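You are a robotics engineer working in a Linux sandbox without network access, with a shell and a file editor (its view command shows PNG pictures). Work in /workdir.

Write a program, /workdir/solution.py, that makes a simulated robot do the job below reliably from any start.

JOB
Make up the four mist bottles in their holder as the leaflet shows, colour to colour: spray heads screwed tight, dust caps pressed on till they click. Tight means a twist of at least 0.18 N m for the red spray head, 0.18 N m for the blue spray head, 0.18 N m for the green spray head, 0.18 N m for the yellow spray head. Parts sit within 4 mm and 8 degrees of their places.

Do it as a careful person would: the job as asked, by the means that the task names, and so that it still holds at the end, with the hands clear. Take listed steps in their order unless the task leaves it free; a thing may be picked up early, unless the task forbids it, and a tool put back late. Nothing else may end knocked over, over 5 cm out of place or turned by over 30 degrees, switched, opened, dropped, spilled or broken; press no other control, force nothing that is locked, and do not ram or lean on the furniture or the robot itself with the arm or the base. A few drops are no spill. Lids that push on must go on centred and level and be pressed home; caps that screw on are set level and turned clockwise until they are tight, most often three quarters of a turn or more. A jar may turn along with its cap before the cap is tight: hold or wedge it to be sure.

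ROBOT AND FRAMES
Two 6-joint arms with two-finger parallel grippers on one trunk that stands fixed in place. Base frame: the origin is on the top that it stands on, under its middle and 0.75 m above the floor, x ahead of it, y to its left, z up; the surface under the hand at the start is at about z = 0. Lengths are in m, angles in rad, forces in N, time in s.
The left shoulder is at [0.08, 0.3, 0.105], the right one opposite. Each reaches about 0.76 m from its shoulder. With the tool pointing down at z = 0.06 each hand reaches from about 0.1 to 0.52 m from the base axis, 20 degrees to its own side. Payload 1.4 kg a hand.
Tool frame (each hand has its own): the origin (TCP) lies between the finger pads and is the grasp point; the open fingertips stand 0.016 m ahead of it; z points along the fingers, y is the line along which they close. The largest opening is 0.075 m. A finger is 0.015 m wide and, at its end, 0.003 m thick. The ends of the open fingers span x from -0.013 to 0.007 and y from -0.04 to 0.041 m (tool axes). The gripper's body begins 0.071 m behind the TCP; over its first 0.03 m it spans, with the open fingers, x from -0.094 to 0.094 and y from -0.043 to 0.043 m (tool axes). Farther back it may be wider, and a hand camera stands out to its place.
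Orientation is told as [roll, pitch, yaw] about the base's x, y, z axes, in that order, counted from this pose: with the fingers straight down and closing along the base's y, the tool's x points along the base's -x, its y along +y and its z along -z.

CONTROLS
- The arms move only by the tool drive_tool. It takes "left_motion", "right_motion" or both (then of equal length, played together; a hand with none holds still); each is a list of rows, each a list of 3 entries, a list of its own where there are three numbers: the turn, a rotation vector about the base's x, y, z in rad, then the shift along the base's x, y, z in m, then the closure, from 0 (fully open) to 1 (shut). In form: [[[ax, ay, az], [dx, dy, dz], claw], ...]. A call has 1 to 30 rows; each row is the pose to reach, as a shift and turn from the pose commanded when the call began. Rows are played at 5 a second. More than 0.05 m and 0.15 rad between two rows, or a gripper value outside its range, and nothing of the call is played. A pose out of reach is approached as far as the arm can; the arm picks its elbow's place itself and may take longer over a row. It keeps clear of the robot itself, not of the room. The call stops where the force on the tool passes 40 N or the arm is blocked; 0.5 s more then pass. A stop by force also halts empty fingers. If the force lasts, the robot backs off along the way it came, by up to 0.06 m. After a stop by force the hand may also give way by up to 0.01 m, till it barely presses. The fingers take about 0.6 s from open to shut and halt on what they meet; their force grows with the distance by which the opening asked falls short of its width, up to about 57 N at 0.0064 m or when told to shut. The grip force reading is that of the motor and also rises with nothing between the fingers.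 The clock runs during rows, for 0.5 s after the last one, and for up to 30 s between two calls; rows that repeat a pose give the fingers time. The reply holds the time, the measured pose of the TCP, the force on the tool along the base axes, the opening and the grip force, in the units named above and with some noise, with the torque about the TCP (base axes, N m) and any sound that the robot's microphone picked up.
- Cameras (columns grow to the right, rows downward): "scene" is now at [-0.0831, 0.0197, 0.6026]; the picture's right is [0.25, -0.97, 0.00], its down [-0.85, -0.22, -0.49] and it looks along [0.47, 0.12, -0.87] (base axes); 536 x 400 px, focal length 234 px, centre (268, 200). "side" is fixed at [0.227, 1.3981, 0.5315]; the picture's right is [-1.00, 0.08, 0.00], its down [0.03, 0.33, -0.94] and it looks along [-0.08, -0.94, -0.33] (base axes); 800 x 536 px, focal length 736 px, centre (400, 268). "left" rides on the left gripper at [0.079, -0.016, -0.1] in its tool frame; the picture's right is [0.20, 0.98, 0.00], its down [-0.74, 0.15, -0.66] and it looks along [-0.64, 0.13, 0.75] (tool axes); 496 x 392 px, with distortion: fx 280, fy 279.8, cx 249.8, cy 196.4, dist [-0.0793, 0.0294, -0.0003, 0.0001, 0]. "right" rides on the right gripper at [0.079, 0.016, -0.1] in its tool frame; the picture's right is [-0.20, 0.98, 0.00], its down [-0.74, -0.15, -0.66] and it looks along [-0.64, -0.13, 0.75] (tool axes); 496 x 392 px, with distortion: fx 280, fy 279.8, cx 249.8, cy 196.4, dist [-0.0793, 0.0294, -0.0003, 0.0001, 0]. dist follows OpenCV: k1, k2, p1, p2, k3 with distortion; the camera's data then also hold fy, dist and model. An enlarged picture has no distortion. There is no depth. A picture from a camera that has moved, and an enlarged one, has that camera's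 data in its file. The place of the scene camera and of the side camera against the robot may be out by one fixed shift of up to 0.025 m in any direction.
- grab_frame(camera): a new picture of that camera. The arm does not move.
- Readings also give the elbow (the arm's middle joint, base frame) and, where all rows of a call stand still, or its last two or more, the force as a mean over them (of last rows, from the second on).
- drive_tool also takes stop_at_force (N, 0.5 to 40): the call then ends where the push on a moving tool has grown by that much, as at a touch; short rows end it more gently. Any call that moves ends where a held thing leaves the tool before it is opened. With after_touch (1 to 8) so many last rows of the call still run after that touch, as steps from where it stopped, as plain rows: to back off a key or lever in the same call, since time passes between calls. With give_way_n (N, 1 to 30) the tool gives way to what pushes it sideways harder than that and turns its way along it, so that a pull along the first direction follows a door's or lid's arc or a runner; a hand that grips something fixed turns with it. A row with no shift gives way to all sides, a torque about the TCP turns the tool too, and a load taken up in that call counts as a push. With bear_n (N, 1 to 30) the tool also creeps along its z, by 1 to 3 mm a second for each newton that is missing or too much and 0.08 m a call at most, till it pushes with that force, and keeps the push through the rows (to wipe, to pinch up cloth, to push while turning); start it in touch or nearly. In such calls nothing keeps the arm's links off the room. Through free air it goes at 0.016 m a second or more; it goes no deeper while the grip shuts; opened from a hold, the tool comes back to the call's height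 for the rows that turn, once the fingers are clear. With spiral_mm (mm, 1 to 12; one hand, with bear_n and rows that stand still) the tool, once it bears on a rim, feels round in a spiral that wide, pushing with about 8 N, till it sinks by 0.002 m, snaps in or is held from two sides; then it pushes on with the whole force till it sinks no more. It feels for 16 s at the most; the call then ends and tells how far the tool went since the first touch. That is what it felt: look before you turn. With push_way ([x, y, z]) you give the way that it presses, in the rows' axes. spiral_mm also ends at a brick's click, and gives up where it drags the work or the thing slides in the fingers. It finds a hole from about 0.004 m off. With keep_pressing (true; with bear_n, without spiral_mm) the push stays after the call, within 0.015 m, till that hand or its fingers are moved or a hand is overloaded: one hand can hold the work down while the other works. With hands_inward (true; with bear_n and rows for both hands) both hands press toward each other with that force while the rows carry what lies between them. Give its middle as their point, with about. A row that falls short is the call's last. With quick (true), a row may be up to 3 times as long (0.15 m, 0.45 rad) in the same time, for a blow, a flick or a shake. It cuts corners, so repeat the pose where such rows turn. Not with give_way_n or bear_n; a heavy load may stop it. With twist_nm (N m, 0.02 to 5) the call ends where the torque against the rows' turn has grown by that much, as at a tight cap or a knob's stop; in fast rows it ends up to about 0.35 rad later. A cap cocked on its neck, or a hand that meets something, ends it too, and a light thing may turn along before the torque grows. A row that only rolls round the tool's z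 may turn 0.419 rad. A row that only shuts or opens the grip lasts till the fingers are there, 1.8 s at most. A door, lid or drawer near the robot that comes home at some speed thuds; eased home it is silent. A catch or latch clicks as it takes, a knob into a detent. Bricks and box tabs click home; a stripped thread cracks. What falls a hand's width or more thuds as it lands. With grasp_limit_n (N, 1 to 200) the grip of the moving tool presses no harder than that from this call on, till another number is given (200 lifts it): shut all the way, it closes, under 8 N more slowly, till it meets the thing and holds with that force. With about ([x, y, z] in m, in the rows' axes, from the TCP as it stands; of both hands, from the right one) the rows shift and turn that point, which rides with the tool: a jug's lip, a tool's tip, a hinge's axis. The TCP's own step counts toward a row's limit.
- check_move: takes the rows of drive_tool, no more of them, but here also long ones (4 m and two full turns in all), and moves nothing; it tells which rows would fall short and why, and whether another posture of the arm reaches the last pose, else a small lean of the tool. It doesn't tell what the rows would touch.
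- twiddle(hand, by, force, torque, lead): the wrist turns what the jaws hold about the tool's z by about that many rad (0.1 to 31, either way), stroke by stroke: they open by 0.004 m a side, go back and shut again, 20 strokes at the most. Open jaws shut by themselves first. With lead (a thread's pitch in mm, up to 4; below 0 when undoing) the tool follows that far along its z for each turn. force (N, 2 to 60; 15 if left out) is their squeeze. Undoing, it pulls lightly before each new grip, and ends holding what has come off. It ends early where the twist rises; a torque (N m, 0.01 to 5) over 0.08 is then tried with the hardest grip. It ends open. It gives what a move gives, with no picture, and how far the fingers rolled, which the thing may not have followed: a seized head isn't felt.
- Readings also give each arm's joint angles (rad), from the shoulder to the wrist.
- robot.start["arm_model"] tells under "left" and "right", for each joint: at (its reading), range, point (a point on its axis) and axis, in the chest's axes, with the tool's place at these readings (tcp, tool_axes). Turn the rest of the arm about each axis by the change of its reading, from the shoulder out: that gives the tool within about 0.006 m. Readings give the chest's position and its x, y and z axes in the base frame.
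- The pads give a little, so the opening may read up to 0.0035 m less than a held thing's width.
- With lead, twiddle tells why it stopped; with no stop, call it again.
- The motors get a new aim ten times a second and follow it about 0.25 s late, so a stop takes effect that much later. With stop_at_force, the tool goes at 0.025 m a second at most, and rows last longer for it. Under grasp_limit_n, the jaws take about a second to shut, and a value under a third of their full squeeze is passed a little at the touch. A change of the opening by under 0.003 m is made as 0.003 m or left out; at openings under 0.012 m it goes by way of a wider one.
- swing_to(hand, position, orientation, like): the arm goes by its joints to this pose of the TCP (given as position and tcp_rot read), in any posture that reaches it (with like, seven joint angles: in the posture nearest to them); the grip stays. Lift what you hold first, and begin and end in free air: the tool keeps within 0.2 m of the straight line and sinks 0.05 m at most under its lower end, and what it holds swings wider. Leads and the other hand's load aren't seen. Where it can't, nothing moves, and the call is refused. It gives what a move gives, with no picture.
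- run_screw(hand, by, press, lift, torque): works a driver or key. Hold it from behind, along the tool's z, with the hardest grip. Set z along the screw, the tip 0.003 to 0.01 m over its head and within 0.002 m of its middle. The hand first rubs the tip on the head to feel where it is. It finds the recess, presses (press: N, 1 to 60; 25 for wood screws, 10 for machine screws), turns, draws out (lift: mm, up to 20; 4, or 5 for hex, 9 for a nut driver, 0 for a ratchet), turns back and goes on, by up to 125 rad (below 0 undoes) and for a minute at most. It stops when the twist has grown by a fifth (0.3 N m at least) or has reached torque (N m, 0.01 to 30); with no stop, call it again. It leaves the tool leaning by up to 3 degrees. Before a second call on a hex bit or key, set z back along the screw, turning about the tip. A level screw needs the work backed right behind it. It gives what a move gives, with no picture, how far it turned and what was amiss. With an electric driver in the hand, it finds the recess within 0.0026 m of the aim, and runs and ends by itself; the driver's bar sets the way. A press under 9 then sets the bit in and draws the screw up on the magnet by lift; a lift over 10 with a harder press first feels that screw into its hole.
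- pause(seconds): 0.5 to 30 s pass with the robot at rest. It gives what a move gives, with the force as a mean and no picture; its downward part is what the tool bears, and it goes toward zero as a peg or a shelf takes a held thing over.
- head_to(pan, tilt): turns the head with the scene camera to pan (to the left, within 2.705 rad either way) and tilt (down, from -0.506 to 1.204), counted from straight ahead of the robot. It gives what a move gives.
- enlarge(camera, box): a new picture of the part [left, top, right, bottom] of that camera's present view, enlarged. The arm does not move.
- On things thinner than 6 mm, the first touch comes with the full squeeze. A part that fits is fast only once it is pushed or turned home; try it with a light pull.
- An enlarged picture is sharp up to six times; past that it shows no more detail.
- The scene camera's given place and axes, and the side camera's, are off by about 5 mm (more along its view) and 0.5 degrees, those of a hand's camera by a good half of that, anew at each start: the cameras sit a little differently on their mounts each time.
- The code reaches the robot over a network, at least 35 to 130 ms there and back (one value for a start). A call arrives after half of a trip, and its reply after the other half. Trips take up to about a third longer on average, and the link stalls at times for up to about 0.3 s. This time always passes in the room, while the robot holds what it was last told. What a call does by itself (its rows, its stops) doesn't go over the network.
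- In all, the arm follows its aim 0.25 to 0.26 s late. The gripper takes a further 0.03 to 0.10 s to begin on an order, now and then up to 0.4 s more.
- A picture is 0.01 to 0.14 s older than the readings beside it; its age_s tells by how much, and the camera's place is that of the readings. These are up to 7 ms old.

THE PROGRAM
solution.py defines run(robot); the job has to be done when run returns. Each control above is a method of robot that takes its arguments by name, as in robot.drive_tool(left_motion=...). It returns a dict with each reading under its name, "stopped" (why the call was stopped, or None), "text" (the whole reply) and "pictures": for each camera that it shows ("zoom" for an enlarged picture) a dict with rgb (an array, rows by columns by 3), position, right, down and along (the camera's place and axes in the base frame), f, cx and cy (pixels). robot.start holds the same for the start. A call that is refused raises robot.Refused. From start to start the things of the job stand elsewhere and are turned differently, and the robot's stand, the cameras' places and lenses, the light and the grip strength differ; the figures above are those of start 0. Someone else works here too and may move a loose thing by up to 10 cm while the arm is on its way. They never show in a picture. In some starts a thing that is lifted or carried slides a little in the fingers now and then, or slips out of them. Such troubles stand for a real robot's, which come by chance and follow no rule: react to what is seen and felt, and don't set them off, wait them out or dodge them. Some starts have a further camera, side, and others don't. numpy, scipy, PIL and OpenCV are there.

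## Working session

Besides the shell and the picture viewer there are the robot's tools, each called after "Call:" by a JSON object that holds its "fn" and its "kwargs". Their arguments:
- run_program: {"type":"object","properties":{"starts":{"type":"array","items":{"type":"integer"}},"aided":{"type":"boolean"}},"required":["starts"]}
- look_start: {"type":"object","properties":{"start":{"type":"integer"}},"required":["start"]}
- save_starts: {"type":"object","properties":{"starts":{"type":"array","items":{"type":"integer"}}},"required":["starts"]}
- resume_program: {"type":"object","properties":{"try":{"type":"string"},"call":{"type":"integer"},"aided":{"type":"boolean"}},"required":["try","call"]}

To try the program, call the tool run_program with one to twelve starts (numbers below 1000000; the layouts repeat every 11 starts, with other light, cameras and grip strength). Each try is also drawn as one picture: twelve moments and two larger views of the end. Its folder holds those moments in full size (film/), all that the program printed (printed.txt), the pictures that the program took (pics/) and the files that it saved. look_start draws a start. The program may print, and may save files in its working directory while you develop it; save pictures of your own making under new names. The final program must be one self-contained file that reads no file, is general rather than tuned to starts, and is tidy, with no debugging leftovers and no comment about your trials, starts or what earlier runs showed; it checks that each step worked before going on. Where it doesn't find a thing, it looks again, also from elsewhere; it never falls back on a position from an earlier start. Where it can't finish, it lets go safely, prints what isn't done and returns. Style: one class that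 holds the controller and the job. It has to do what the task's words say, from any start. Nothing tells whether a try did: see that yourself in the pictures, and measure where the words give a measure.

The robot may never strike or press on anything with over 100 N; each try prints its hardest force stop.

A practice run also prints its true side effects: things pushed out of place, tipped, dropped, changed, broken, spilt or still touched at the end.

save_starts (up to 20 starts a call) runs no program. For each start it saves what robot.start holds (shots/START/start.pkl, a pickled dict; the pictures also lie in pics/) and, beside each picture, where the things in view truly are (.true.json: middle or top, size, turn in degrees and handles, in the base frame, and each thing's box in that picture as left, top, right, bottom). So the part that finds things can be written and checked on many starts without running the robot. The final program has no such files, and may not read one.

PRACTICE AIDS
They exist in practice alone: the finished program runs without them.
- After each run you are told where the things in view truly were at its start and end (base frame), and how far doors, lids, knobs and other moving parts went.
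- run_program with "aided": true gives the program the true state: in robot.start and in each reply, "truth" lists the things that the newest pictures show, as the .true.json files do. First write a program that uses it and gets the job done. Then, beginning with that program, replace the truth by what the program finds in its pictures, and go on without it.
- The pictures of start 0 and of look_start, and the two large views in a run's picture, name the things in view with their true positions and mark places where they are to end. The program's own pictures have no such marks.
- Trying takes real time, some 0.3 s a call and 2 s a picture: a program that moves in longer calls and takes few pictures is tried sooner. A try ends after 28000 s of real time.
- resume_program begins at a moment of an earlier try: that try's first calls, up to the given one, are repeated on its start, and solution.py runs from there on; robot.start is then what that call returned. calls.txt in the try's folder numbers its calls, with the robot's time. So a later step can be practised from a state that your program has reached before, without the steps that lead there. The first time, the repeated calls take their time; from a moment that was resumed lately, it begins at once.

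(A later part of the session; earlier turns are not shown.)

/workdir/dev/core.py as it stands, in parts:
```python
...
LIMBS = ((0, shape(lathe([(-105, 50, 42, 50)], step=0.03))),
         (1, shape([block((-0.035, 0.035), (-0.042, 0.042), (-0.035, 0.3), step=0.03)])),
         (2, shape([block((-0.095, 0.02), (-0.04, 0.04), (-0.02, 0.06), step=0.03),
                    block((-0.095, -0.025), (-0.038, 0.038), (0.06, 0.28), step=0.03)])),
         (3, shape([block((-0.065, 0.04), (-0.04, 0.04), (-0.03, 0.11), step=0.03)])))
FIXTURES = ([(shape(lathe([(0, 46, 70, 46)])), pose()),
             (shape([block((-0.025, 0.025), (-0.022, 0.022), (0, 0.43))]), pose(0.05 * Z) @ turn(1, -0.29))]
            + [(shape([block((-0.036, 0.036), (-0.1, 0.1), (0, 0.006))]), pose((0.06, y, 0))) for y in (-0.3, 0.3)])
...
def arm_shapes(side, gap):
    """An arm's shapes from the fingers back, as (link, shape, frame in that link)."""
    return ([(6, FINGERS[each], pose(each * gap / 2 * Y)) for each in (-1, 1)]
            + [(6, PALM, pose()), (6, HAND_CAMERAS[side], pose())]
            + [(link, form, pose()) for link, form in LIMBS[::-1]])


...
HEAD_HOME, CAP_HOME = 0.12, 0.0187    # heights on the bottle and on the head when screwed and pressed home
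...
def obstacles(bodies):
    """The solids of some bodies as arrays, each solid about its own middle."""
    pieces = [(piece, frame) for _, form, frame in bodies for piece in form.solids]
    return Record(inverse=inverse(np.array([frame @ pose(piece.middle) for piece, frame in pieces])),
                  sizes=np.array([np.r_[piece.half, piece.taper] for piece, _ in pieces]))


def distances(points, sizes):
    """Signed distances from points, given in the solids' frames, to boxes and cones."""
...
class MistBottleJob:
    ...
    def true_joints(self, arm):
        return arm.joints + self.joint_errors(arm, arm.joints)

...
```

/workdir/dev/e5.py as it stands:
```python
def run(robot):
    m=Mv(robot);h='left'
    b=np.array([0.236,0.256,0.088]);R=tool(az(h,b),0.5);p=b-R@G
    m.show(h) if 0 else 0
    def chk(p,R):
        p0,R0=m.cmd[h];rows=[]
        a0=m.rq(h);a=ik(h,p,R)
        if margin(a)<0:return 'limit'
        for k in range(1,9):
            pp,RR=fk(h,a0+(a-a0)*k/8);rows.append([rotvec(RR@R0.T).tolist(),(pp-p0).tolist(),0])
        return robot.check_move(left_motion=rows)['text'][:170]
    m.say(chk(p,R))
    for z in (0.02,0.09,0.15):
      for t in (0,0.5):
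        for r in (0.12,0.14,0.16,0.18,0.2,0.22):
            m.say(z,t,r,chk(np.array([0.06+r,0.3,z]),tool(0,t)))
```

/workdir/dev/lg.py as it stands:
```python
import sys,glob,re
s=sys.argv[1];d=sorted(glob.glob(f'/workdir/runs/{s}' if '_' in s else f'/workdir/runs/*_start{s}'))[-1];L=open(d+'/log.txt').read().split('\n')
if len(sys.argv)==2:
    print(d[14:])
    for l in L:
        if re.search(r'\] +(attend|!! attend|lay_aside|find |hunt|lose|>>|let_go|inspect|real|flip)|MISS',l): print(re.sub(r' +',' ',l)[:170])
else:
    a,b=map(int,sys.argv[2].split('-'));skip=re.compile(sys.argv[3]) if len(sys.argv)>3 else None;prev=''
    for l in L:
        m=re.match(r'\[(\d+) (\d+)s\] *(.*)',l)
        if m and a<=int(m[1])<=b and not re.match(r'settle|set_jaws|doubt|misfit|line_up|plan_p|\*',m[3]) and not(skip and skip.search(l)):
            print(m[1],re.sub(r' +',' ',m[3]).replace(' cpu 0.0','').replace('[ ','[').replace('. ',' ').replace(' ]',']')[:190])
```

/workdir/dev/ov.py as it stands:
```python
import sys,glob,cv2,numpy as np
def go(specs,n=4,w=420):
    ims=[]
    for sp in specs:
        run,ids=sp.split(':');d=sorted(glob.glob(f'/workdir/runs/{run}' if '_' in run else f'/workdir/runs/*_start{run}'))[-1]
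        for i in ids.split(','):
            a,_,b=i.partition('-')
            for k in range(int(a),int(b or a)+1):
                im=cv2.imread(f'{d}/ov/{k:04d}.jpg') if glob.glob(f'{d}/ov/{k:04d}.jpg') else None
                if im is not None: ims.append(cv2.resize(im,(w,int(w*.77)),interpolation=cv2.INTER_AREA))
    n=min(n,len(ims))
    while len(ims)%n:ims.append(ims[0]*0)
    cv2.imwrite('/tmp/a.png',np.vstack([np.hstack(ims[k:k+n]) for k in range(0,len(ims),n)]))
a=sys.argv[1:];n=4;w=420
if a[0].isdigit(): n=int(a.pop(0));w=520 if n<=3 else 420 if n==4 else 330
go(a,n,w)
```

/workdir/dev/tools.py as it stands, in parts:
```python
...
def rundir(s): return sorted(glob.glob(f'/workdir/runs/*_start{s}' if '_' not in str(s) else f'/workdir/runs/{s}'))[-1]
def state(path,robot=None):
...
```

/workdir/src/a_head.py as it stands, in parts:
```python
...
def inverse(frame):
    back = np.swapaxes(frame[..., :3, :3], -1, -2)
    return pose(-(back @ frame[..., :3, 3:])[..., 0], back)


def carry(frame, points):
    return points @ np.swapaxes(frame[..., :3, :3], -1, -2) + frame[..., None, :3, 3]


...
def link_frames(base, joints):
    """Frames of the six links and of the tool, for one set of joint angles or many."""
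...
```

```bash
cd /workdir/dev; export PYTHONPATH=$PYTHONPATH:/workdir/dev:/workdir; python lg.py 66 134-146 | cut -c1-200; python - <<'E'
from tools import *
job=state(rundir(66)+'/ck/end.pkl');arm=job.arms[0]
q=arm.joints;print(q, job.true_joints(arm), arm.gap)
F=link_frames(arm.home,q);print(F[6])
names=['f-','f+','palm','cam','l3','l2','l1','l0']
own=[('l1',LIMBS[1][1],F[1]),('l0',LIMBS[0][1],F[0])]+[(f'fix{i}',f,fr) for i,(f,fr) in enumerate(FIXTURES)]
for n,(link,form,off) in zip(names[:-2],arm_shapes(1,arm.gap)):
    P=np.vstack([carry(F[link]@off,p.skin) for p in form.solids]);out=[]
    for m,f,fr in own:
        w=obstacles([(None,f,fr)]);d=distances(carry(w.inverse,P),w.sizes[:,None]);i=d.min(0).argmin();out.append(f'{m}:{d.min()*1e3:.0f}'+(f'@{(inverse(F[6])@np.r_[P[i],1])[:3]*1e3}{P[i]*1e3}' if d.min()<.05 else ''))
    print(n,*out)
E
ls /workdir/dev; grep -il check_move /workdir/dev/*.py /workdir/runs/*/calls.txt | head
```

```text
134 see#134 left f418 0.3s rhe:0.94/0 gca:0.97/1 ho:0.87/0 rbo:0.92/0 bbo:0.87/1 | bbo E[2.4 1.1 -0.5] 0d 
134 -> 0.0005984 -0.0002036 0.002701
134 attend green mist bottle
134 -> 0.3591 -0.00541 0.005099
134 pick_up green mist bottle
134 plan_relay green mist bottle ?  .
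134 -> 0.69 [300 480 0.] cpu 1.8
134 -> left ? [-0.2 0.5 57.3] cpu 2.2
135 gap 0.063 0.1
135 route left [1.47, -0.15, 2.2, 1.39, 0.17, -0.55] 3 legs cpu 2.6
140 see#140 left f262 0.1s gbo:0.97/6 | gbo E[2.4 1.7 -0.6] 0d 
142 left [0.3 0.4 0] [0 -0 0.2] F [0.1, -0.1, 0.0]
143 see#143 left f615 0.1s gbo:0.92/1 | gbo E[2.4 1.7 -0.6] 0d 
143 left [0.3 0.4 0.3] [0.1 -0 -0.3] F [0.1, -0.1, 0.0]
144 >> left hand out of reach, approached as far as the arm can: row 2 (row 2: the arm would meet the robot's body; short by 0.006 m and 0.0 rad)
145 >> left hand out of reach, approached as far as the arm can: row 1 (row 1: the arm would meet the robot's body; short by 0.008 m and 0.0 rad)
145 !! settle RuntimeError('the left hand is blocked')
145 !! pick_up RuntimeError('the left hand is blocked')
145 !! attend RuntimeError('the left hand is blocked')
145 recover
[ 1.514 -0.212  2.33   1.337  0.18  -0.682] [ 1.519 -0.204  2.326  1.299  0.199 -0.631] 0.063
[[ 0.58  -0.799  0.162  0.123]
 [-0.737 -0.599 -0.313  0.397]
 [ 0.347  0.062 -0.936  0.076]
 [ 0.     0.     0.     1.   ]]
f- l1:70 l0:92 fix0:389 fix1:406 fix2:612 fix3:75
f+ l1:10@[ 5.9 36.2  4.5][ 97.94  369.87   76.173] l0:22@[  5.9  64.5 -55. ][ 65.706 371.532 133.613] fix0:335 fix1:354 fix2:571 fix3:56
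palm l1:40@[  8.  46. -71.][ 79.106 386.062 148.171] l0:38@[  8.  46. -71.][ 79.106 386.062 148.171] fix0:357 fix1:373 fix2:603 fix3:123
cam l1:64 l0:83 fix0:372 fix1:380 fix2:594 fix3:191
l3 l1:94 l0:96 fix0:409 fix1:415 fix2:658 fix3:189
l2 l1:-26@[ 164.412  140.552 -214.471][ 71.037 258.976 342.523] l0:165 fix0:346 fix1:231 fix2:558 fix3:260
D.pkl
X4.pkl
blobfit.py
boxfit.py
build.py
bundle.py
cal4.py
core.py
e1.py
e10.py
e11.py
e12.py
e13.py
e2.py
e3.py
e4.py
e5.py
e6.py
e7.py
e8.py
e9.py
ed.py
fake.py
fingercal.py
grid.py
kin.py
lay.py
lg.py
modelfit.py
mv.py
opts.json
ov.py
refit.py
shapecal.py
sm.py
src_bak1
src_bak2
t1.py
t10.py
t11.py
t12.py
t2.py
t3.py
t4.py
t5.py
t6.py
t7.py
t8.py
t9.py
tools.py
x1.py
/workdir/dev/e1.py
/workdir/dev/e5.py
/workdir/runs/004_start4/calls.txt
/workdir/runs/008_start4/calls.txt
```

```bash
cd /workdir/dev; export PYTHONPATH=$PYTHONPATH:/workdir/dev:/workdir; python lg.py 67 490-552 'route|take_view' | cut -c1-220;  python ov.py 4 67:500-552
```

```text
492 left [-0.2 0.3 1.1] [0 0.1 -0] F [-0.1, 0.0, 0.0]
493 see#493 left f637 0.1s rhe:0.87/7 | rhe E[0.1 -0.8 0.1] 8d 
495 left [0.5 -0 0] [0.1 -0 0.1] F [0.1, -0.5, -0.5]
499 left [-0.9 1.6 -0.4] [0.2 0 -0.2] F [-1.1, 1.0, 0.2]
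500 gap 0.0298 17.3
501 left [0.1 -0.8 3.1] [-0.3 -0.3 0.1] F [-0.2, 0.3, -1.8]
502 see#502 left f472 0.1s rhe:0.93/1 | rhe E[-0.6 -1.1 0.5] 9d 
502 deliver red spray head
502 -> [0 0 0.] 0.9935
502 put_down left red mist bottle [0 0 129.]
505 see#505 left f262 0.2s rhe:0.87/0 rbo:0.93/2 bbo:0.81/1 tu:0.69/17 tu:0.84/22 | rhe E[0.5 -1.7 2.4] 2d rbo E[-0.6 -0.2 -0.4] 0d 
509 left [0.3 -0.4 -0.1] [-0.1 0 0.1] F [0.2, -1.1, -0.6]
510 see#510 left f438 0.3s rhe:0.84/0 rbo:0.50/4 bbo:0.67/1 ra:0.73/5 tu:0.92/6 tu:0.81/1 rbo+:0.82/1 | rhe E[1 -2 2.2] 1d rbo E[0 -0.8 1.8] 1d 
510 -> 0.001151
511 see#511 scene f1636 0.3s rhe:0.83/11 ghe:0.82/0 ho:0.88/1 rbo:0.94/9 bbo:0.88/1 gbo:0.93/1 tu:0.89/1 | rhe E[-0.4 -1.6 1.3] 0d 
511 -> 0.0007122
515 left [0.1 0.5 0.6] [-0.1 0.1 0] F [1.1, -0.5, 0.9]
516 see#516 left f426 0.2s rhe:0.84/0 rbo:0.85/4 bbo:0.61/6 ~ra:0.86/35 tu:0.96/5 tu:0.80/1 | rhe E[-1.4 -0.8 1.7] 0d rbo E[-1.2 -1.6 1.4] 0d 
516 -> 0.0005736
516 -> 0.0005736
520 left [0.2 0.5 -2.1] [0.4 0 -0.1] F [1.1, -0.9, 0.8]
523 left [0.1 -0.2 0.1] [-0 0.1 -0] F [0.7, -0.3, 0.1]
524 see#524 left f500 0.2s rhe:0.82/0 rbo:0.87/0 bbo:0.65/2 tu:0.85/0 | rhe E[-0.9 -0.9 1.9] 1d rbo E[-1.2 -1.5 1.4] 0d 
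524 -> 0.0005827
524 -> 0.0005827
524 left [-0.1 -0.2 0] [0 0.2 0.1] F [0.7, -0.3, 0.1]
525 -> 0.000583 0.005546 0.007406
527 left [-0.2 0.8 -5.1] [1.4 0.2 0.1] F [0.0, -0.2, 1.9]
528 see#528 left f262 0.3s rhe:0.89/0 rbo:0.86/2 bbo:0.72/15 gbo:0.79/4 ra:0.98/6 tu:0.69/2 tu:0.71/6 | rhe E[-0.8 -0.4 0.7] 2d 
528 -> 7.652e-05 0.0053 0.03138
528 !! put_down RuntimeError('the red spray head does not go onto its seat')
528 !! deliver RuntimeError('the red spray head does not go onto its seat')
528 !! attend RuntimeError('the red spray head does not go onto its seat')
528 recover
531 left [0.1 -0.6 1.8] [-1 -0 0.3] F [-0.7, 0.4, 0.0]
531 attend red spray head
531 deliver red spray head
531 -> [0 0 0.] 0.9969
531 put_down left red mist bottle [0 0 129.]
533 see#533 left f262 0.2s rhe:0.93/0 rbo:0.94/5 bbo:0.82/1 ~ra:0.52/0 tu:0.65/11 tu:0.71/17 | rhe E[-0 -1 3.5] 1d rbo E[-1 -1.5 0.8] 1d 
537 left [0.2 -0.1 0.9] [-0 0 -0.] F [0.3, -0.5, 0.2]
538 see#538 left f440 0.2s rhe:0.87/0 rbo:0.83/3 bbo:0.78/11 ra:0.99/7 tu:0.96/14 tu:0.75/5 | rhe E[-0.7 -0.7 0.4] 1d rbo E[-1 -1.5 0.5] 1d 
538 -> 0.0007065
542 left [-0.1 0.5 -0.4] [-0 0 -0.1] F [0.0, -0.9, -2.3]
543 see#543 left f434 0.2s rhe:0.87/0 rbo:0.86/2 bbo:0.82/5 ra:1.00/0 tu:0.94/8 tu:0.85/12 | rhe E[0 -1.7 1.1] 1d rbo E[-1 -1.5 0.4] 1d 
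543 -> 0.0006021
543 -> 0.0006021
543 left [-0.4 0.1 -0.3] [0 0 -0.2] F [0.0, -0.9, -2.3]
545 left [0 0.4 0.4] [0.2 0.1 0.1] F [0.0, 0.0, 0.5]
546 see#546 left f500 0.2s rhe:0.84/0 rbo:0.87/1 bbo:0.82/2 tu:0.87/3 | rhe E[0.3 -1.1 0.8] 1d rbo E[-1 -1.5 0.3] 1d 
546 -> 0.0005767
546 -> 0.0005767
548 left [-0.4 -0.3 0.5] [-0 -0.1 -0.4] F [0.2, -0.4, -0.5]
549 -> 0.0006698 0.005658 0.01089
551 left [-1 1.3 -5.7] [1.2 0.3 -0.1] F [0.4, -2.3, 1.0]
552 see#552 left f262 0.2s rhe:0.87/0 rbo:0.83/4 bbo:0.81/8 ~gbo:0.73/1 ra:1.00/0 tu:0.71/0 tu:0.85/13 | rhe E[-0.4 -1.7 0.9] 2d 
552 -> 0.001131 0.00624 0.02553
552 !! put_down RuntimeError('the red spray head does not go onto its seat')
552 !! deliver RuntimeError('the red spray head does not go onto its seat')
552 !! attend RuntimeError('the red spray head does not go onto its seat')
552 recover
```

View /tmp/a.png

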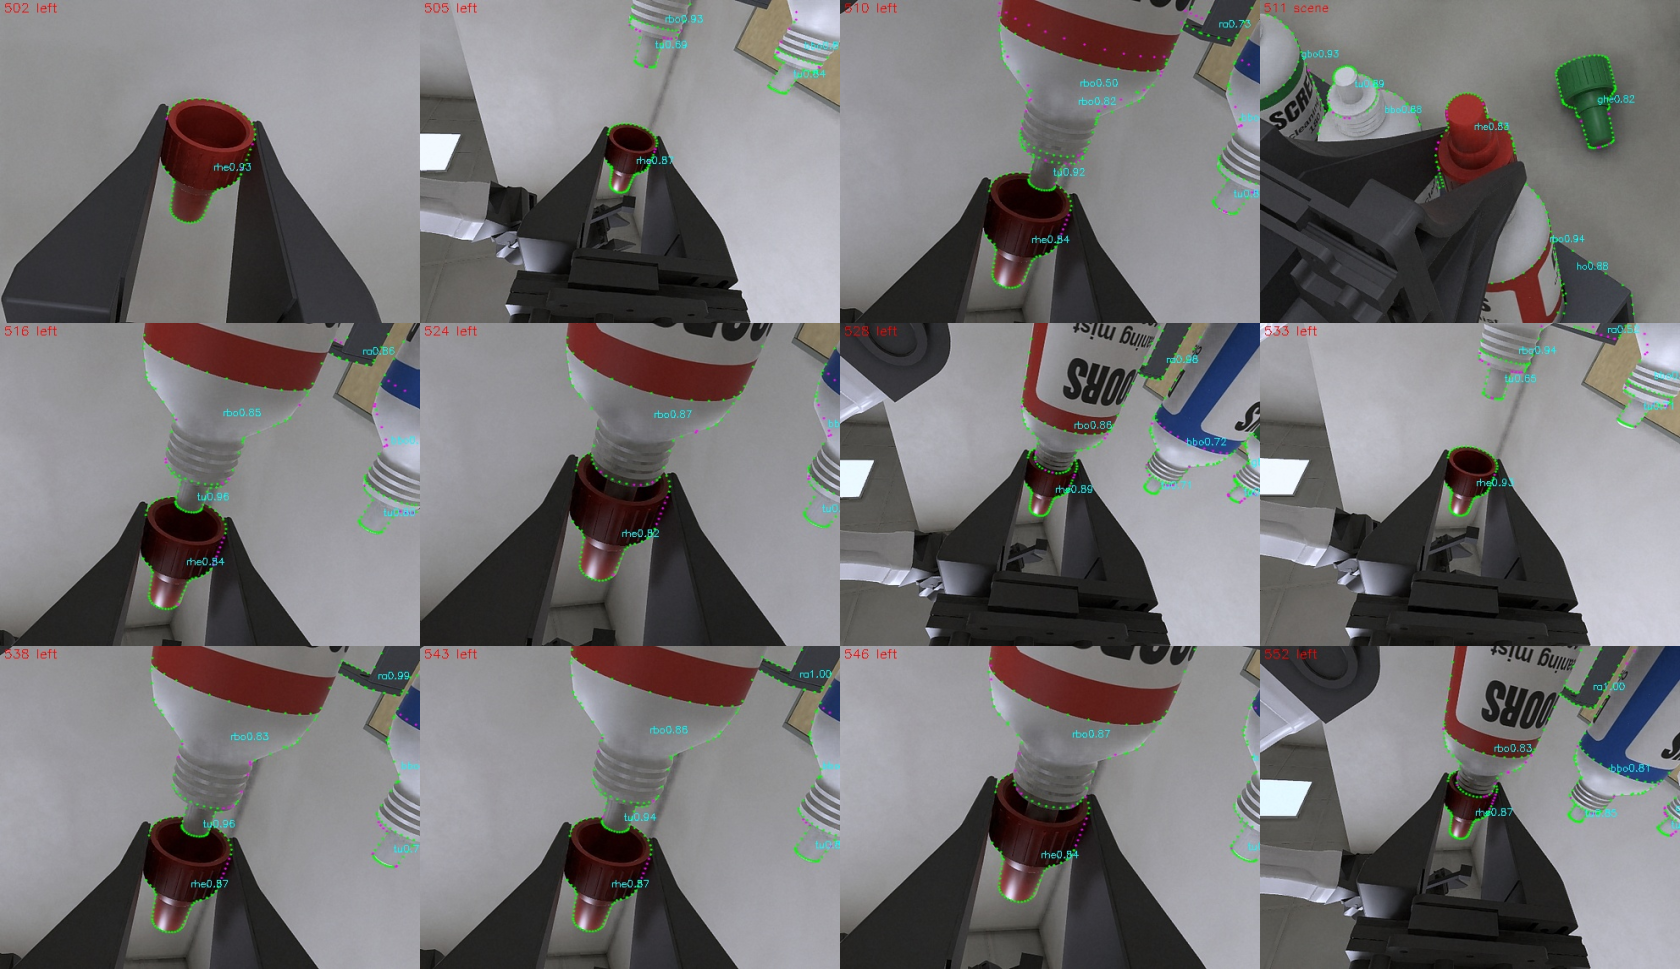

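```bash
cd /workdir/dev; export PYTHONPATH=$PYTHONPATH:/workdir/dev:/workdir; grep -n -B6 -A8 check_move e5.py | cut -c1-200 | head -50; python lg.py 68 470-660 'route|take_view|left \[|gap' | cut -c1-200 | awk 'NR<14 || NR>34' | head -70
```

```text
5-    def chk(p,R):
6-        p0,R0=m.cmd[h];rows=[]
7-        a0=m.rq(h);a=ik(h,p,R)
8-        if margin(a)<0:return 'limit'
9-        for k in range(1,9):
10-            pp,RR=fk(h,a0+(a-a0)*k/8);rows.append([rotvec(RR@R0.T).tolist(),(pp-p0).tolist(),0])
11:        return robot.check_move(left_motion=rows)['text'][:170]
12-    m.say(chk(p,R))
13-    for z in (0.02,0.09,0.15):
14-      for t in (0,0.5):
15-        for r in (0.12,0.14,0.16,0.18,0.2,0.22):
16-            m.say(z,t,r,chk(np.array([0.06+r,0.3,z]),tool(0,t)))
476 see#476 right f586 0.2s rhe:0.86/0 ~ho:0.97/1 rbo:0.95/1 bbo:0.95/1 | rhe E[0.5 1.3 0.2] 0d rbo E[0.4 0.7 -0.3] 0d 
476 -> 0.000585
476 -> 0.000585
481 -> 0.0006059 0.001249 0.00649
483 see#483 right f262 0.3s rhe:0.86/0 ~ho:0.62/2 rbo:0.99/0 bbo:0.96/1 gbo:0.93/0 tu:0.86/1 | rhe E[0.9 1.4 0.2] 0d 
483 -> 0.0003443 6.332e-05 0.002533
483 release right red mist bottle [0 0 129.] [0.0, 0.0, 0.0, 0.02, 0.02, 0.0]
486 see#486 right f528 0.2s rhe:0.89/0 ho:0.92/1 rbo:0.93/0 bbo:0.94/1 tu:0.93/1 | rhe E[-0.1 1.9 0.6] 0d 
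486 -> 0.0001896 0.0004278 0.006412
486 screw red spray head
486 plan_strokes red spray head
486 -> right lean 20 arc 120 cpu 0.4
491 see#491 right f262 0.2s rhe:0.97/1 ho:0.96/1 rbo:0.88/1 bbo:0.89/0 tu:0.93/1 | rhe E[0.2 1.8 0.4] 0d rbo E[-0.1 1.7 -0.4] 0d 
561 stroke right red spray head [-5.6 0 17]  .
564 see#564 right f449 0.2s rhe:0.92/0 rbo:0.90/0 tu:0.99/0 | rhe E[1.5 0.7 -0.1] 2d rbo E[1.5 0.7 -0.6] 1d 
570 -> None cpu 0.3
570 stroke right red spray head [-5.6 0 17]  .
575 see#575 right f449 0.2s rhe:0.93/0 rbo:0.86/0 tu:0.99/0 | rhe E[1.8 -0 -0.2] 3d rbo E[1.8 -0.2 -0.7] 1d 
582 -> None cpu 0.3
582 stroke right red spray head [-5.6 0 17]  .
585 see#585 right f451 0.1s rhe:0.93/0 rbo:0.88/0 tu:0.99/0 | rhe E[1.5 0.3 -0.1] 3d rbo E[1.4 0.1 -0.7] 1d 
595 -> None cpu 0.2
595 stroke right red spray head [-5.6 0 17]  .
600 see#600 right f449 0.2s rhe:0.93/1 rbo:0.90/0 tu:0.97/0 | rhe E[1.5 -0.1 0.4] 2d rbo E[1.4 -0.7 -0.7] 1d 
606 >> stopped in row 4 (right hand): the torque grew by the amount asked; the commanded pose is now the measured one
608 -> stopped in row 4 (right hand): the torque grew by the amount cpu 0.3
608 stroke right red spray head [-5.6 0 17]  True
610 see#610 right f449 0.2s rhe:0.92/0 rbo:0.88/0 tu:0.99/0 | rhe E[1.3 1 0.4] 2d rbo E[1.3 0.3 -0.7] 2d 
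615 >> stopped in row 3 (right hand): the torque grew by the amount asked; the commanded pose is now the measured one
617 -> stopped in row 3 (right hand): the torque grew by the amount cpu 0.3
617 stroke right red spray head [-5.6 0 17]  True
621 see#621 right f451 0.1s rhe:0.92/0 rbo:0.88/0 tu:0.97/0 | rhe E[0.8 0.8 0.5] 2d rbo E[0.6 -0 -0.8] 2d 
627 >> stopped in row 4 (right hand): the torque grew by the amount asked; the commanded pose is now the measured one
629 -> stopped in row 4 (right hand): the torque grew by the amount cpu 0.2
629 stroke right red spray head [-5.6 0 17]  True
632 see#632 right f449 0.1s rhe:0.92/0 rbo:0.88/0 tu:0.97/0 | rhe E[1.3 0.1 0.5] 3d rbo E[1.2 -0.5 -0.8] 2d 
638 >> stopped in row 3 (right hand): the torque grew by the amount asked; the commanded pose is now the measured one
640 -> stopped in row 3 (right hand): the torque grew by the amount cpu 0.2
640 stroke right red spray head [-5.6 0 17]  True
645 see#645 right f449 0.1s rhe:0.91/0 rbo:0.89/0 tu:0.99/0 | rhe E[1.4 -0.1 0.5] 3d rbo E[1.3 -0.7 -0.8] 2d 
648 >> stopped in row 3 (right hand): the torque grew by the amount asked; the commanded pose is now the measured one
650 -> stopped in row 3 (right hand): the torque grew by the amount cpu 0.2
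650 stroke right red spray head [-5.6 0 17]  True
655 see#655 right f449 0.1s rhe:0.92/0 rbo:0.91/0 tu:1.00/0 | rhe E[1.1 0.4 0.5] 3d rbo E[1 -0.3 -0.8] 2d 
658 >> stopped in row 3 (right hand): the torque grew by the amount asked; the commanded pose is now the measured one
660 -> stopped in row 3 (right hand): the torque grew by the amount cpu 0.2
660 stroke right red spray head [-5.6 0 17]  True
```

```bash
cd /workdir/dev; export PYTHONPATH=$PYTHONPATH:/workdir/dev:/workdir; grep -E "^\[(49[1-9]|5[0-9][0-9]|60[0-9]) " /workdir/runs/029_start68/log.txt | grep -E "see#|gap|left \[" | sed 's/  */ /g' | cut -c1-170 | awk '/see#/{print} ' ; python - <<'E'
from tools import *
job=state(rundir(68)+'/ck/t747.pkl');print(job.heads[0].local, HEAD_HOME)
job=state(rundir(68)+'/ck/t1083.pkl');print(job.heads[0].local[:3,2:], job.heads[1].local[:3,2:])
E
python lg.py 68 1125-1150 | cut -c1-220;python ov.py 4 68:1135-1148
```

```text
[491 699s] see#491 right f262 0.2s rhe:0.97/1 ho:0.96/1 rbo:0.88/1 bbo:0.89/0 tu:0.93/1 | rhe E[0.2 1.8 0.4] 0d rbo E[-0.1 1.7 -0.4] 0d 
[496 704s] see#496 right f447 0.2s rhe:0.90/1 rbo:0.89/1 | rhe E[0.1 1.9 0.5] 0d rbo E[-0.1 1.8 -0.5] 0d 
[505 721s] see#505 right f447 0.1s rhe:0.91/2 rbo:0.89/3 | rhe E[ 1.4 1.8 -0.5] 1d rbo E[ 0.4 1.7 -0.6] 0d 
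[518 742s] see#518 right f443 0.1s rhe:0.92/1 rbo:0.88/1 ~tu:0.99/0 | rhe E[ 1.6 1.6 -0.4] 1d rbo E[ 1.8 1.5 -0.6] 0d 
[530 762s] see#530 right f447 0.1s rhe:0.91/0 rbo:0.87/0 | rhe E[ 1.8 1. -0.3] 2d rbo E[ 1.9 1. -0.6] 0d 
[540 780s] see#540 right f451 0.2s rhe:0.92/0 rbo:0.91/0 ~tu:1.00/0 | rhe E[ 2. 0.5 -0.3] 2d rbo E[ 2. 0.6 -0.5] 1d 
[547 796s] see#547 right f453 0.2s rhe:0.94/0 rbo:0.87/0 tu:1.00/0 | rhe E[ 1.2 0.4 -0.1] 2d rbo E[ 1.1 0.7 -0.6] 0d 
[555 812s] see#555 right f449 0.1s rhe:0.92/0 rbo:0.86/0 tu:1.00/0 | rhe E[ 1.3 0.5 -0.1] 2d rbo E[ 1.2 0.6 -0.6] 1d 
[564 829s] see#564 right f449 0.2s rhe:0.92/0 rbo:0.90/0 tu:0.99/0 | rhe E[ 1.5 0.7 -0.1] 2d rbo E[ 1.5 0.7 -0.6] 1d 
[575 848s] see#575 right f449 0.2s rhe:0.93/0 rbo:0.86/0 tu:0.99/0 | rhe E[ 1.8 -0. -0.2] 3d rbo E[ 1.8 -0.2 -0.7] 1d 
[585 866s] see#585 right f451 0.1s rhe:0.93/0 rbo:0.88/0 tu:0.99/0 | rhe E[ 1.5 0.3 -0.1] 3d rbo E[ 1.4 0.1 -0.7] 1d 
[600 893s] see#600 right f449 0.2s rhe:0.93/1 rbo:0.90/0 tu:0.97/0 | rhe E[ 1.5 -0.1 0.4] 2d rbo E[ 1.4 -0.7 -0.7] 1d 
[[ 0.94   0.341 -0.015  0.   ]
 [-0.341  0.937 -0.076 -0.   ]
 [-0.012  0.077  0.997  0.121]
 [ 0.     0.     0.     1.   ]] 0.12
[[-0.012  0.   ]
 [-0.021 -0.001]
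 [ 1.     0.121]] [[-0.014 -0.   ]
 [-0.053 -0.   ]
 [ 0.998  0.121]]
1128 left [-0.3 0.7 0.1] [0.2 -0.1 -0] F [-0.7, -0.9, -1.2]
1129 see#1129 left f613 0.0s ghe:0.89/5 | ghe E[1.5 3.3 -0.2] 9d 
1133 left [-0.5 0.1 -1.2] [0.2 -0 -0.1] F [-0.8, 0.5, -0.1]
1137 left [0.7 0.4 0.6] [-0.1 -0.1 0] F [-0.5, 0.9, 0.2]
1138 gap 0.0298 15.7
1139 left [-1 -1.7 2.9] [-0.4 -0.4 -0.1] F [-0.7, 1.3, -0.9]
1140 see#1140 left f449 0.1s ghe:0.89/0 | ghe E[1.6 4.3 -0.1] 8d 
1140 deliver green spray head
1140 -> [0 0 0.] 0.8538
1140 put_down left green mist bottle [0 0 129.]
1140 route left [-1.37, 0.66, 1.21, -0.01, -0.92, -0.24] 2 legs cpu 0.9
1143 see#1143 left f262 0.2s bhe:0.83/1 ghe:0.89/1 tu:0.97/0 tu:0.68/1 | ghe E[0.8 3.2 0] 2d gbo E[1.4 3.4 -0.5] 0d MISS
1144 see#1144 scene f1024 0.3s rca:0.98/0 yca:0.90/0 ~ho:1.00/0 ra:0.99/0 | ghe E[0.8 3.2 0] 2d gbo E[1.3 3.4 -0.5] 0d MISS
1144 take_view right [0.29, -0.26, 0.15]
1144 lose green mist bottle
1144 !! put_down RuntimeError('the green mist bottle is not where it should be')
1144 !! deliver RuntimeError('the green mist bottle is not where it should be')
1144 !! attend RuntimeError('the green mist bottle is not where it should be')
1144 recover
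1146 left [0.4 0.2 -1.1] [-0.1 0.4 0] F [-0.5, 1.2, 0.1]
1146 attend green spray head
1146 find green mist bottle
1146 route left [0.0, -0.9, 2.0, -0.2, 0.0, 0.0] 1 legs
1148 see#1148 scene f826 0.5s rhe:0.94/2 bhe:0.92/2 rca:0.98/0 bca:0.97/0 yca:0.95/1 ~ho:0.56/5 rbo:0.91/3 bbo:0.86/6 ybo:0.94/1 tu:0.58/1 ~ho+:0.56/0 ~ho++:0.11/6 | ho E[1.7 2.4 -0.3] 0d MISS
1148 find_moved bottle holder
1148 turn_head 0.7 0.95
1150 turn_head -0.7 0.95
```

View /tmp/a.png

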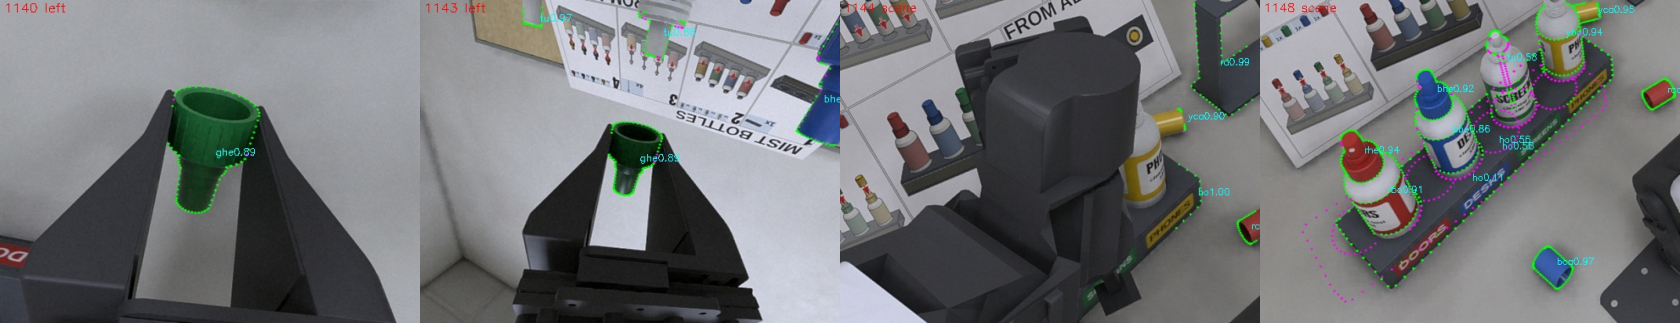

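```bash
cd /workdir/dev; export PYTHONPATH=$PYTHONPATH:/workdir/dev:/workdir; python lg.py 67 344-380 'route|take_view' | cut -c1-170; python lg.py 68 298-317 'route|take_view' | cut -c1-170;  python lg.py 67 219-243 'route|take_view' | cut -c1-170; grep -h -B0 -A1 "set_jaws .* 0 15" /workdir/runs/029*/log.txt | grep gap | awk '{printf "%s/%s ", $(NF-1), $NF}'; python ov.py 4 67:344-362 68:298-317
```

```text
344 see#344 right f654 0.2s ho:0.95/0 bbo:0.76/0 gbo:0.83/0 ybo:0.87/0 tu:0.86/1 | tu E[-1.3 -0.2 -0.1] 1d 
344 -> 0.0004945 -0.0002255 0.00628
344 attend dip tube
344 -> 0.3312 -0.01281 0.0096
344 pick_up dip tube
344 -> right ? [5.4 8.7 129.8] cpu 0.2
344 gap 0.0299 0.0
347 see#347 right f262 0.1s ra:1.00/0 tu:0.76/1 tu:0.78/4 | tu E[-2.3 -0.3 0.4] 0d 
351 left [0.1 0.1 0.1] [-0.1 -0.2 0.1] F [-0.1, -0.5, -0.9]
352 see#352 right f589 0.1s ra:1.00/1 tu:0.77/1 tu:0.86/17 | tu E[-2.3 -0.2 0.4] 0d 
356 left [0.2 -0.4 0.7] [0 0.1 -0] F [-1.5, 0.0, 0.6]
360 left [0.6 -0.2 2.1] [-0.2 -0.2 0.1] F [0.3, -1.0, 0.0]
361 gap 0.0196 8.5
361 !! pick_up RuntimeError('the jaws missed the dip tube')
361 !! attend RuntimeError('the jaws missed the dip tube')
361 recover
363 gap 0.0376 0.0
364 left [-0.3 0.5 -3.3] [0 0.4 0.2] F [0.8, 0.2, -0.4]
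364 attend dip tube
364 -> 0.3857 -0.01228 0.004303
364 pick_up dip tube
364 -> right ? [-0.5 10.5 128] cpu 0.2
365 gap 0.0315 0.1
368 see#368 right f262 0.1s ra:0.95/2 tu:0.92/8 tu:0.94/0 | tu E[-1.4 -0.1 0.5] 0d 
372 left [0.2 1 -2] [0.4 0.1 0.1] F [0.5, -0.5, 0.3]
373 see#373 right f598 0.1s ra:0.99/2 tu:0.84/5 tu:0.90/0 | tu E[-1.4 -0.1 0.5] 0d 
375 left [0.4 -0.1 0.3] [0.1 0.1 0] F [0.9, -1.5, -1.3]
376 see#376 right f610 0.1s ra:0.99/3 tu:0.86/3 tu:0.88/1 | tu E[-1.4 -0.1 0.5] 0d 
376 left [0.3 0.1 0.4] [0 0.1 0.1] F [0.9, -1.5, -1.3]
380 left [-0.4 -0.7 1.6] [-0.1 -0.2 0.1] F [0.5, -1.5, -0.9]
298 see#298 right f576 0.1s bbo:0.84/1 gbo:0.81/1 tu:0.91/1 | tu E[2.1 0.9 -0.2] 1d 
298 -> 0.0002872 -0.000384 0.00373
298 attend dip tube
298 -> 0.3865 -0.01294 0.003113
298 pick_up dip tube
298 -> right ? [-6.7 -5.8 133.2] cpu 0.1
298 gap 0.0296 0.1
301 see#301 right f262 0.1s ghe:0.99/0 ra:0.96/0 tu:0.90/1 tu:0.84/3 | tu E[-0.5 0.6 0.4] 0d 
305 left [-0.8 1.1 -1] [0.2 0.1 0] F [0.3, 0.5, -0.5]
306 see#306 right f599 0.1s ra:0.99/1 tu:0.87/8 | tu E[-0.7 1.1 0.2] 0d 
310 left [1.1 -1.3 1.6] [-0.5 -0.3 -0] F [0.0, 0.0, -0.4]
311 see#311 right f618 0.1s ra:1.00/2 tu:0.83/3 | tu E[-0.8 1.2 0.1] 0d 
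312 left [0 -0.1 -0.6] [0.1 0.2 0.1] F [0.9, -0.8, 1.1]
316 left [0.3 -0.1 1.8] [-0.3 -0.2 -0.1] F [0.8, -1.6, 0.8]
317 gap 0.0 0.0
317 !! pick_up RuntimeError('the jaws missed the dip tube')
317 !! attend RuntimeError('the jaws missed the dip tube')
317 recover
219 see#219 right f409 0.1s ~ho:0.65/0 gbo:0.92/0 ybo:0.88/0 | ybo E[-0.5 -0.9 -0.3] 0d 
219 -> 0.0002678 -8.061e-05 0.001754
219 attend dip tube
219 -> 0.3257 -0.01271 0.01034
219 pick_up dip tube
219 plan_relay dip tube ?  .
219 -> 0.61 [280 0 2.] cpu 0.4
219 -> right ? [1.1 10.2 129.8] cpu 0.5
220 gap 0.0298 0.1
223 see#223 right f262 0.2s ra:0.99/1 tu:0.78/0 tu:0.71/12 tu:0.76/1 tu:0.84/6 | tu E[0.5 -2.1 0.2] 0d 
227 left [0 -0 -2.1] [-0.2 0.1 0.3] F [0.1, -0.4, -0.4]
228 see#228 right f585 0.1s ra:1.00/1 tu:0.72/13 tu:0.82/4 tu:0.81/3 | tu E[0.4 -2.1 0.2] 0d 
232 left [-0.3 -0.7 0.2] [0 0.2 -0.1] F [-0.5, -0.6, 0.7]
233 see#233 right f593 0.2s ra:0.94/1 tu:0.88/20 tu:0.82/4 tu:0.84/4 | tu E[0.3 -2.1 0.1] 0d 
236 left [0.5 0.4 -0.3] [0.2 -0.1 0.1] F [0.0, -0.3, -1.1]
240 left [-0.8 0.1 -1.7] [0 0 -0.1] F [-2.4, 1.0, -1.0]
241 gap 0.0085 38.4
242 left [1 -2.1 2.8] [0 0 -0.1] F [0.1, -0.1, -0.8]
243 see#243 right f387 0.1s tu:0.77/1 | tu E[-2 -0.1 -0.9] 1d 
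243 deliver dip tube
243 -> [0 0 0.] 0
243 plan_relay dip tube ? [[0.0], [1.0]] .
243 -> 0.56 [46 74.2 2] cpu 0.2
243 lay_aside right [46 74.2 2]
243 -> [0 0 0.] 0.5569
0.0085/38.4 0.0087/37.4 0.009/11.4 0.0196/8.5 0.0088/22.0 0.009/9.4 0.0086/32.4 0.0086/34.3 0.0/0.0 0.0086/33.0 0.009/10.0 0.0324/13.5 0.0088/23.9 0.0086/35.8 0.009/9.7 0.0086/34.7 0.009/10.0 
```

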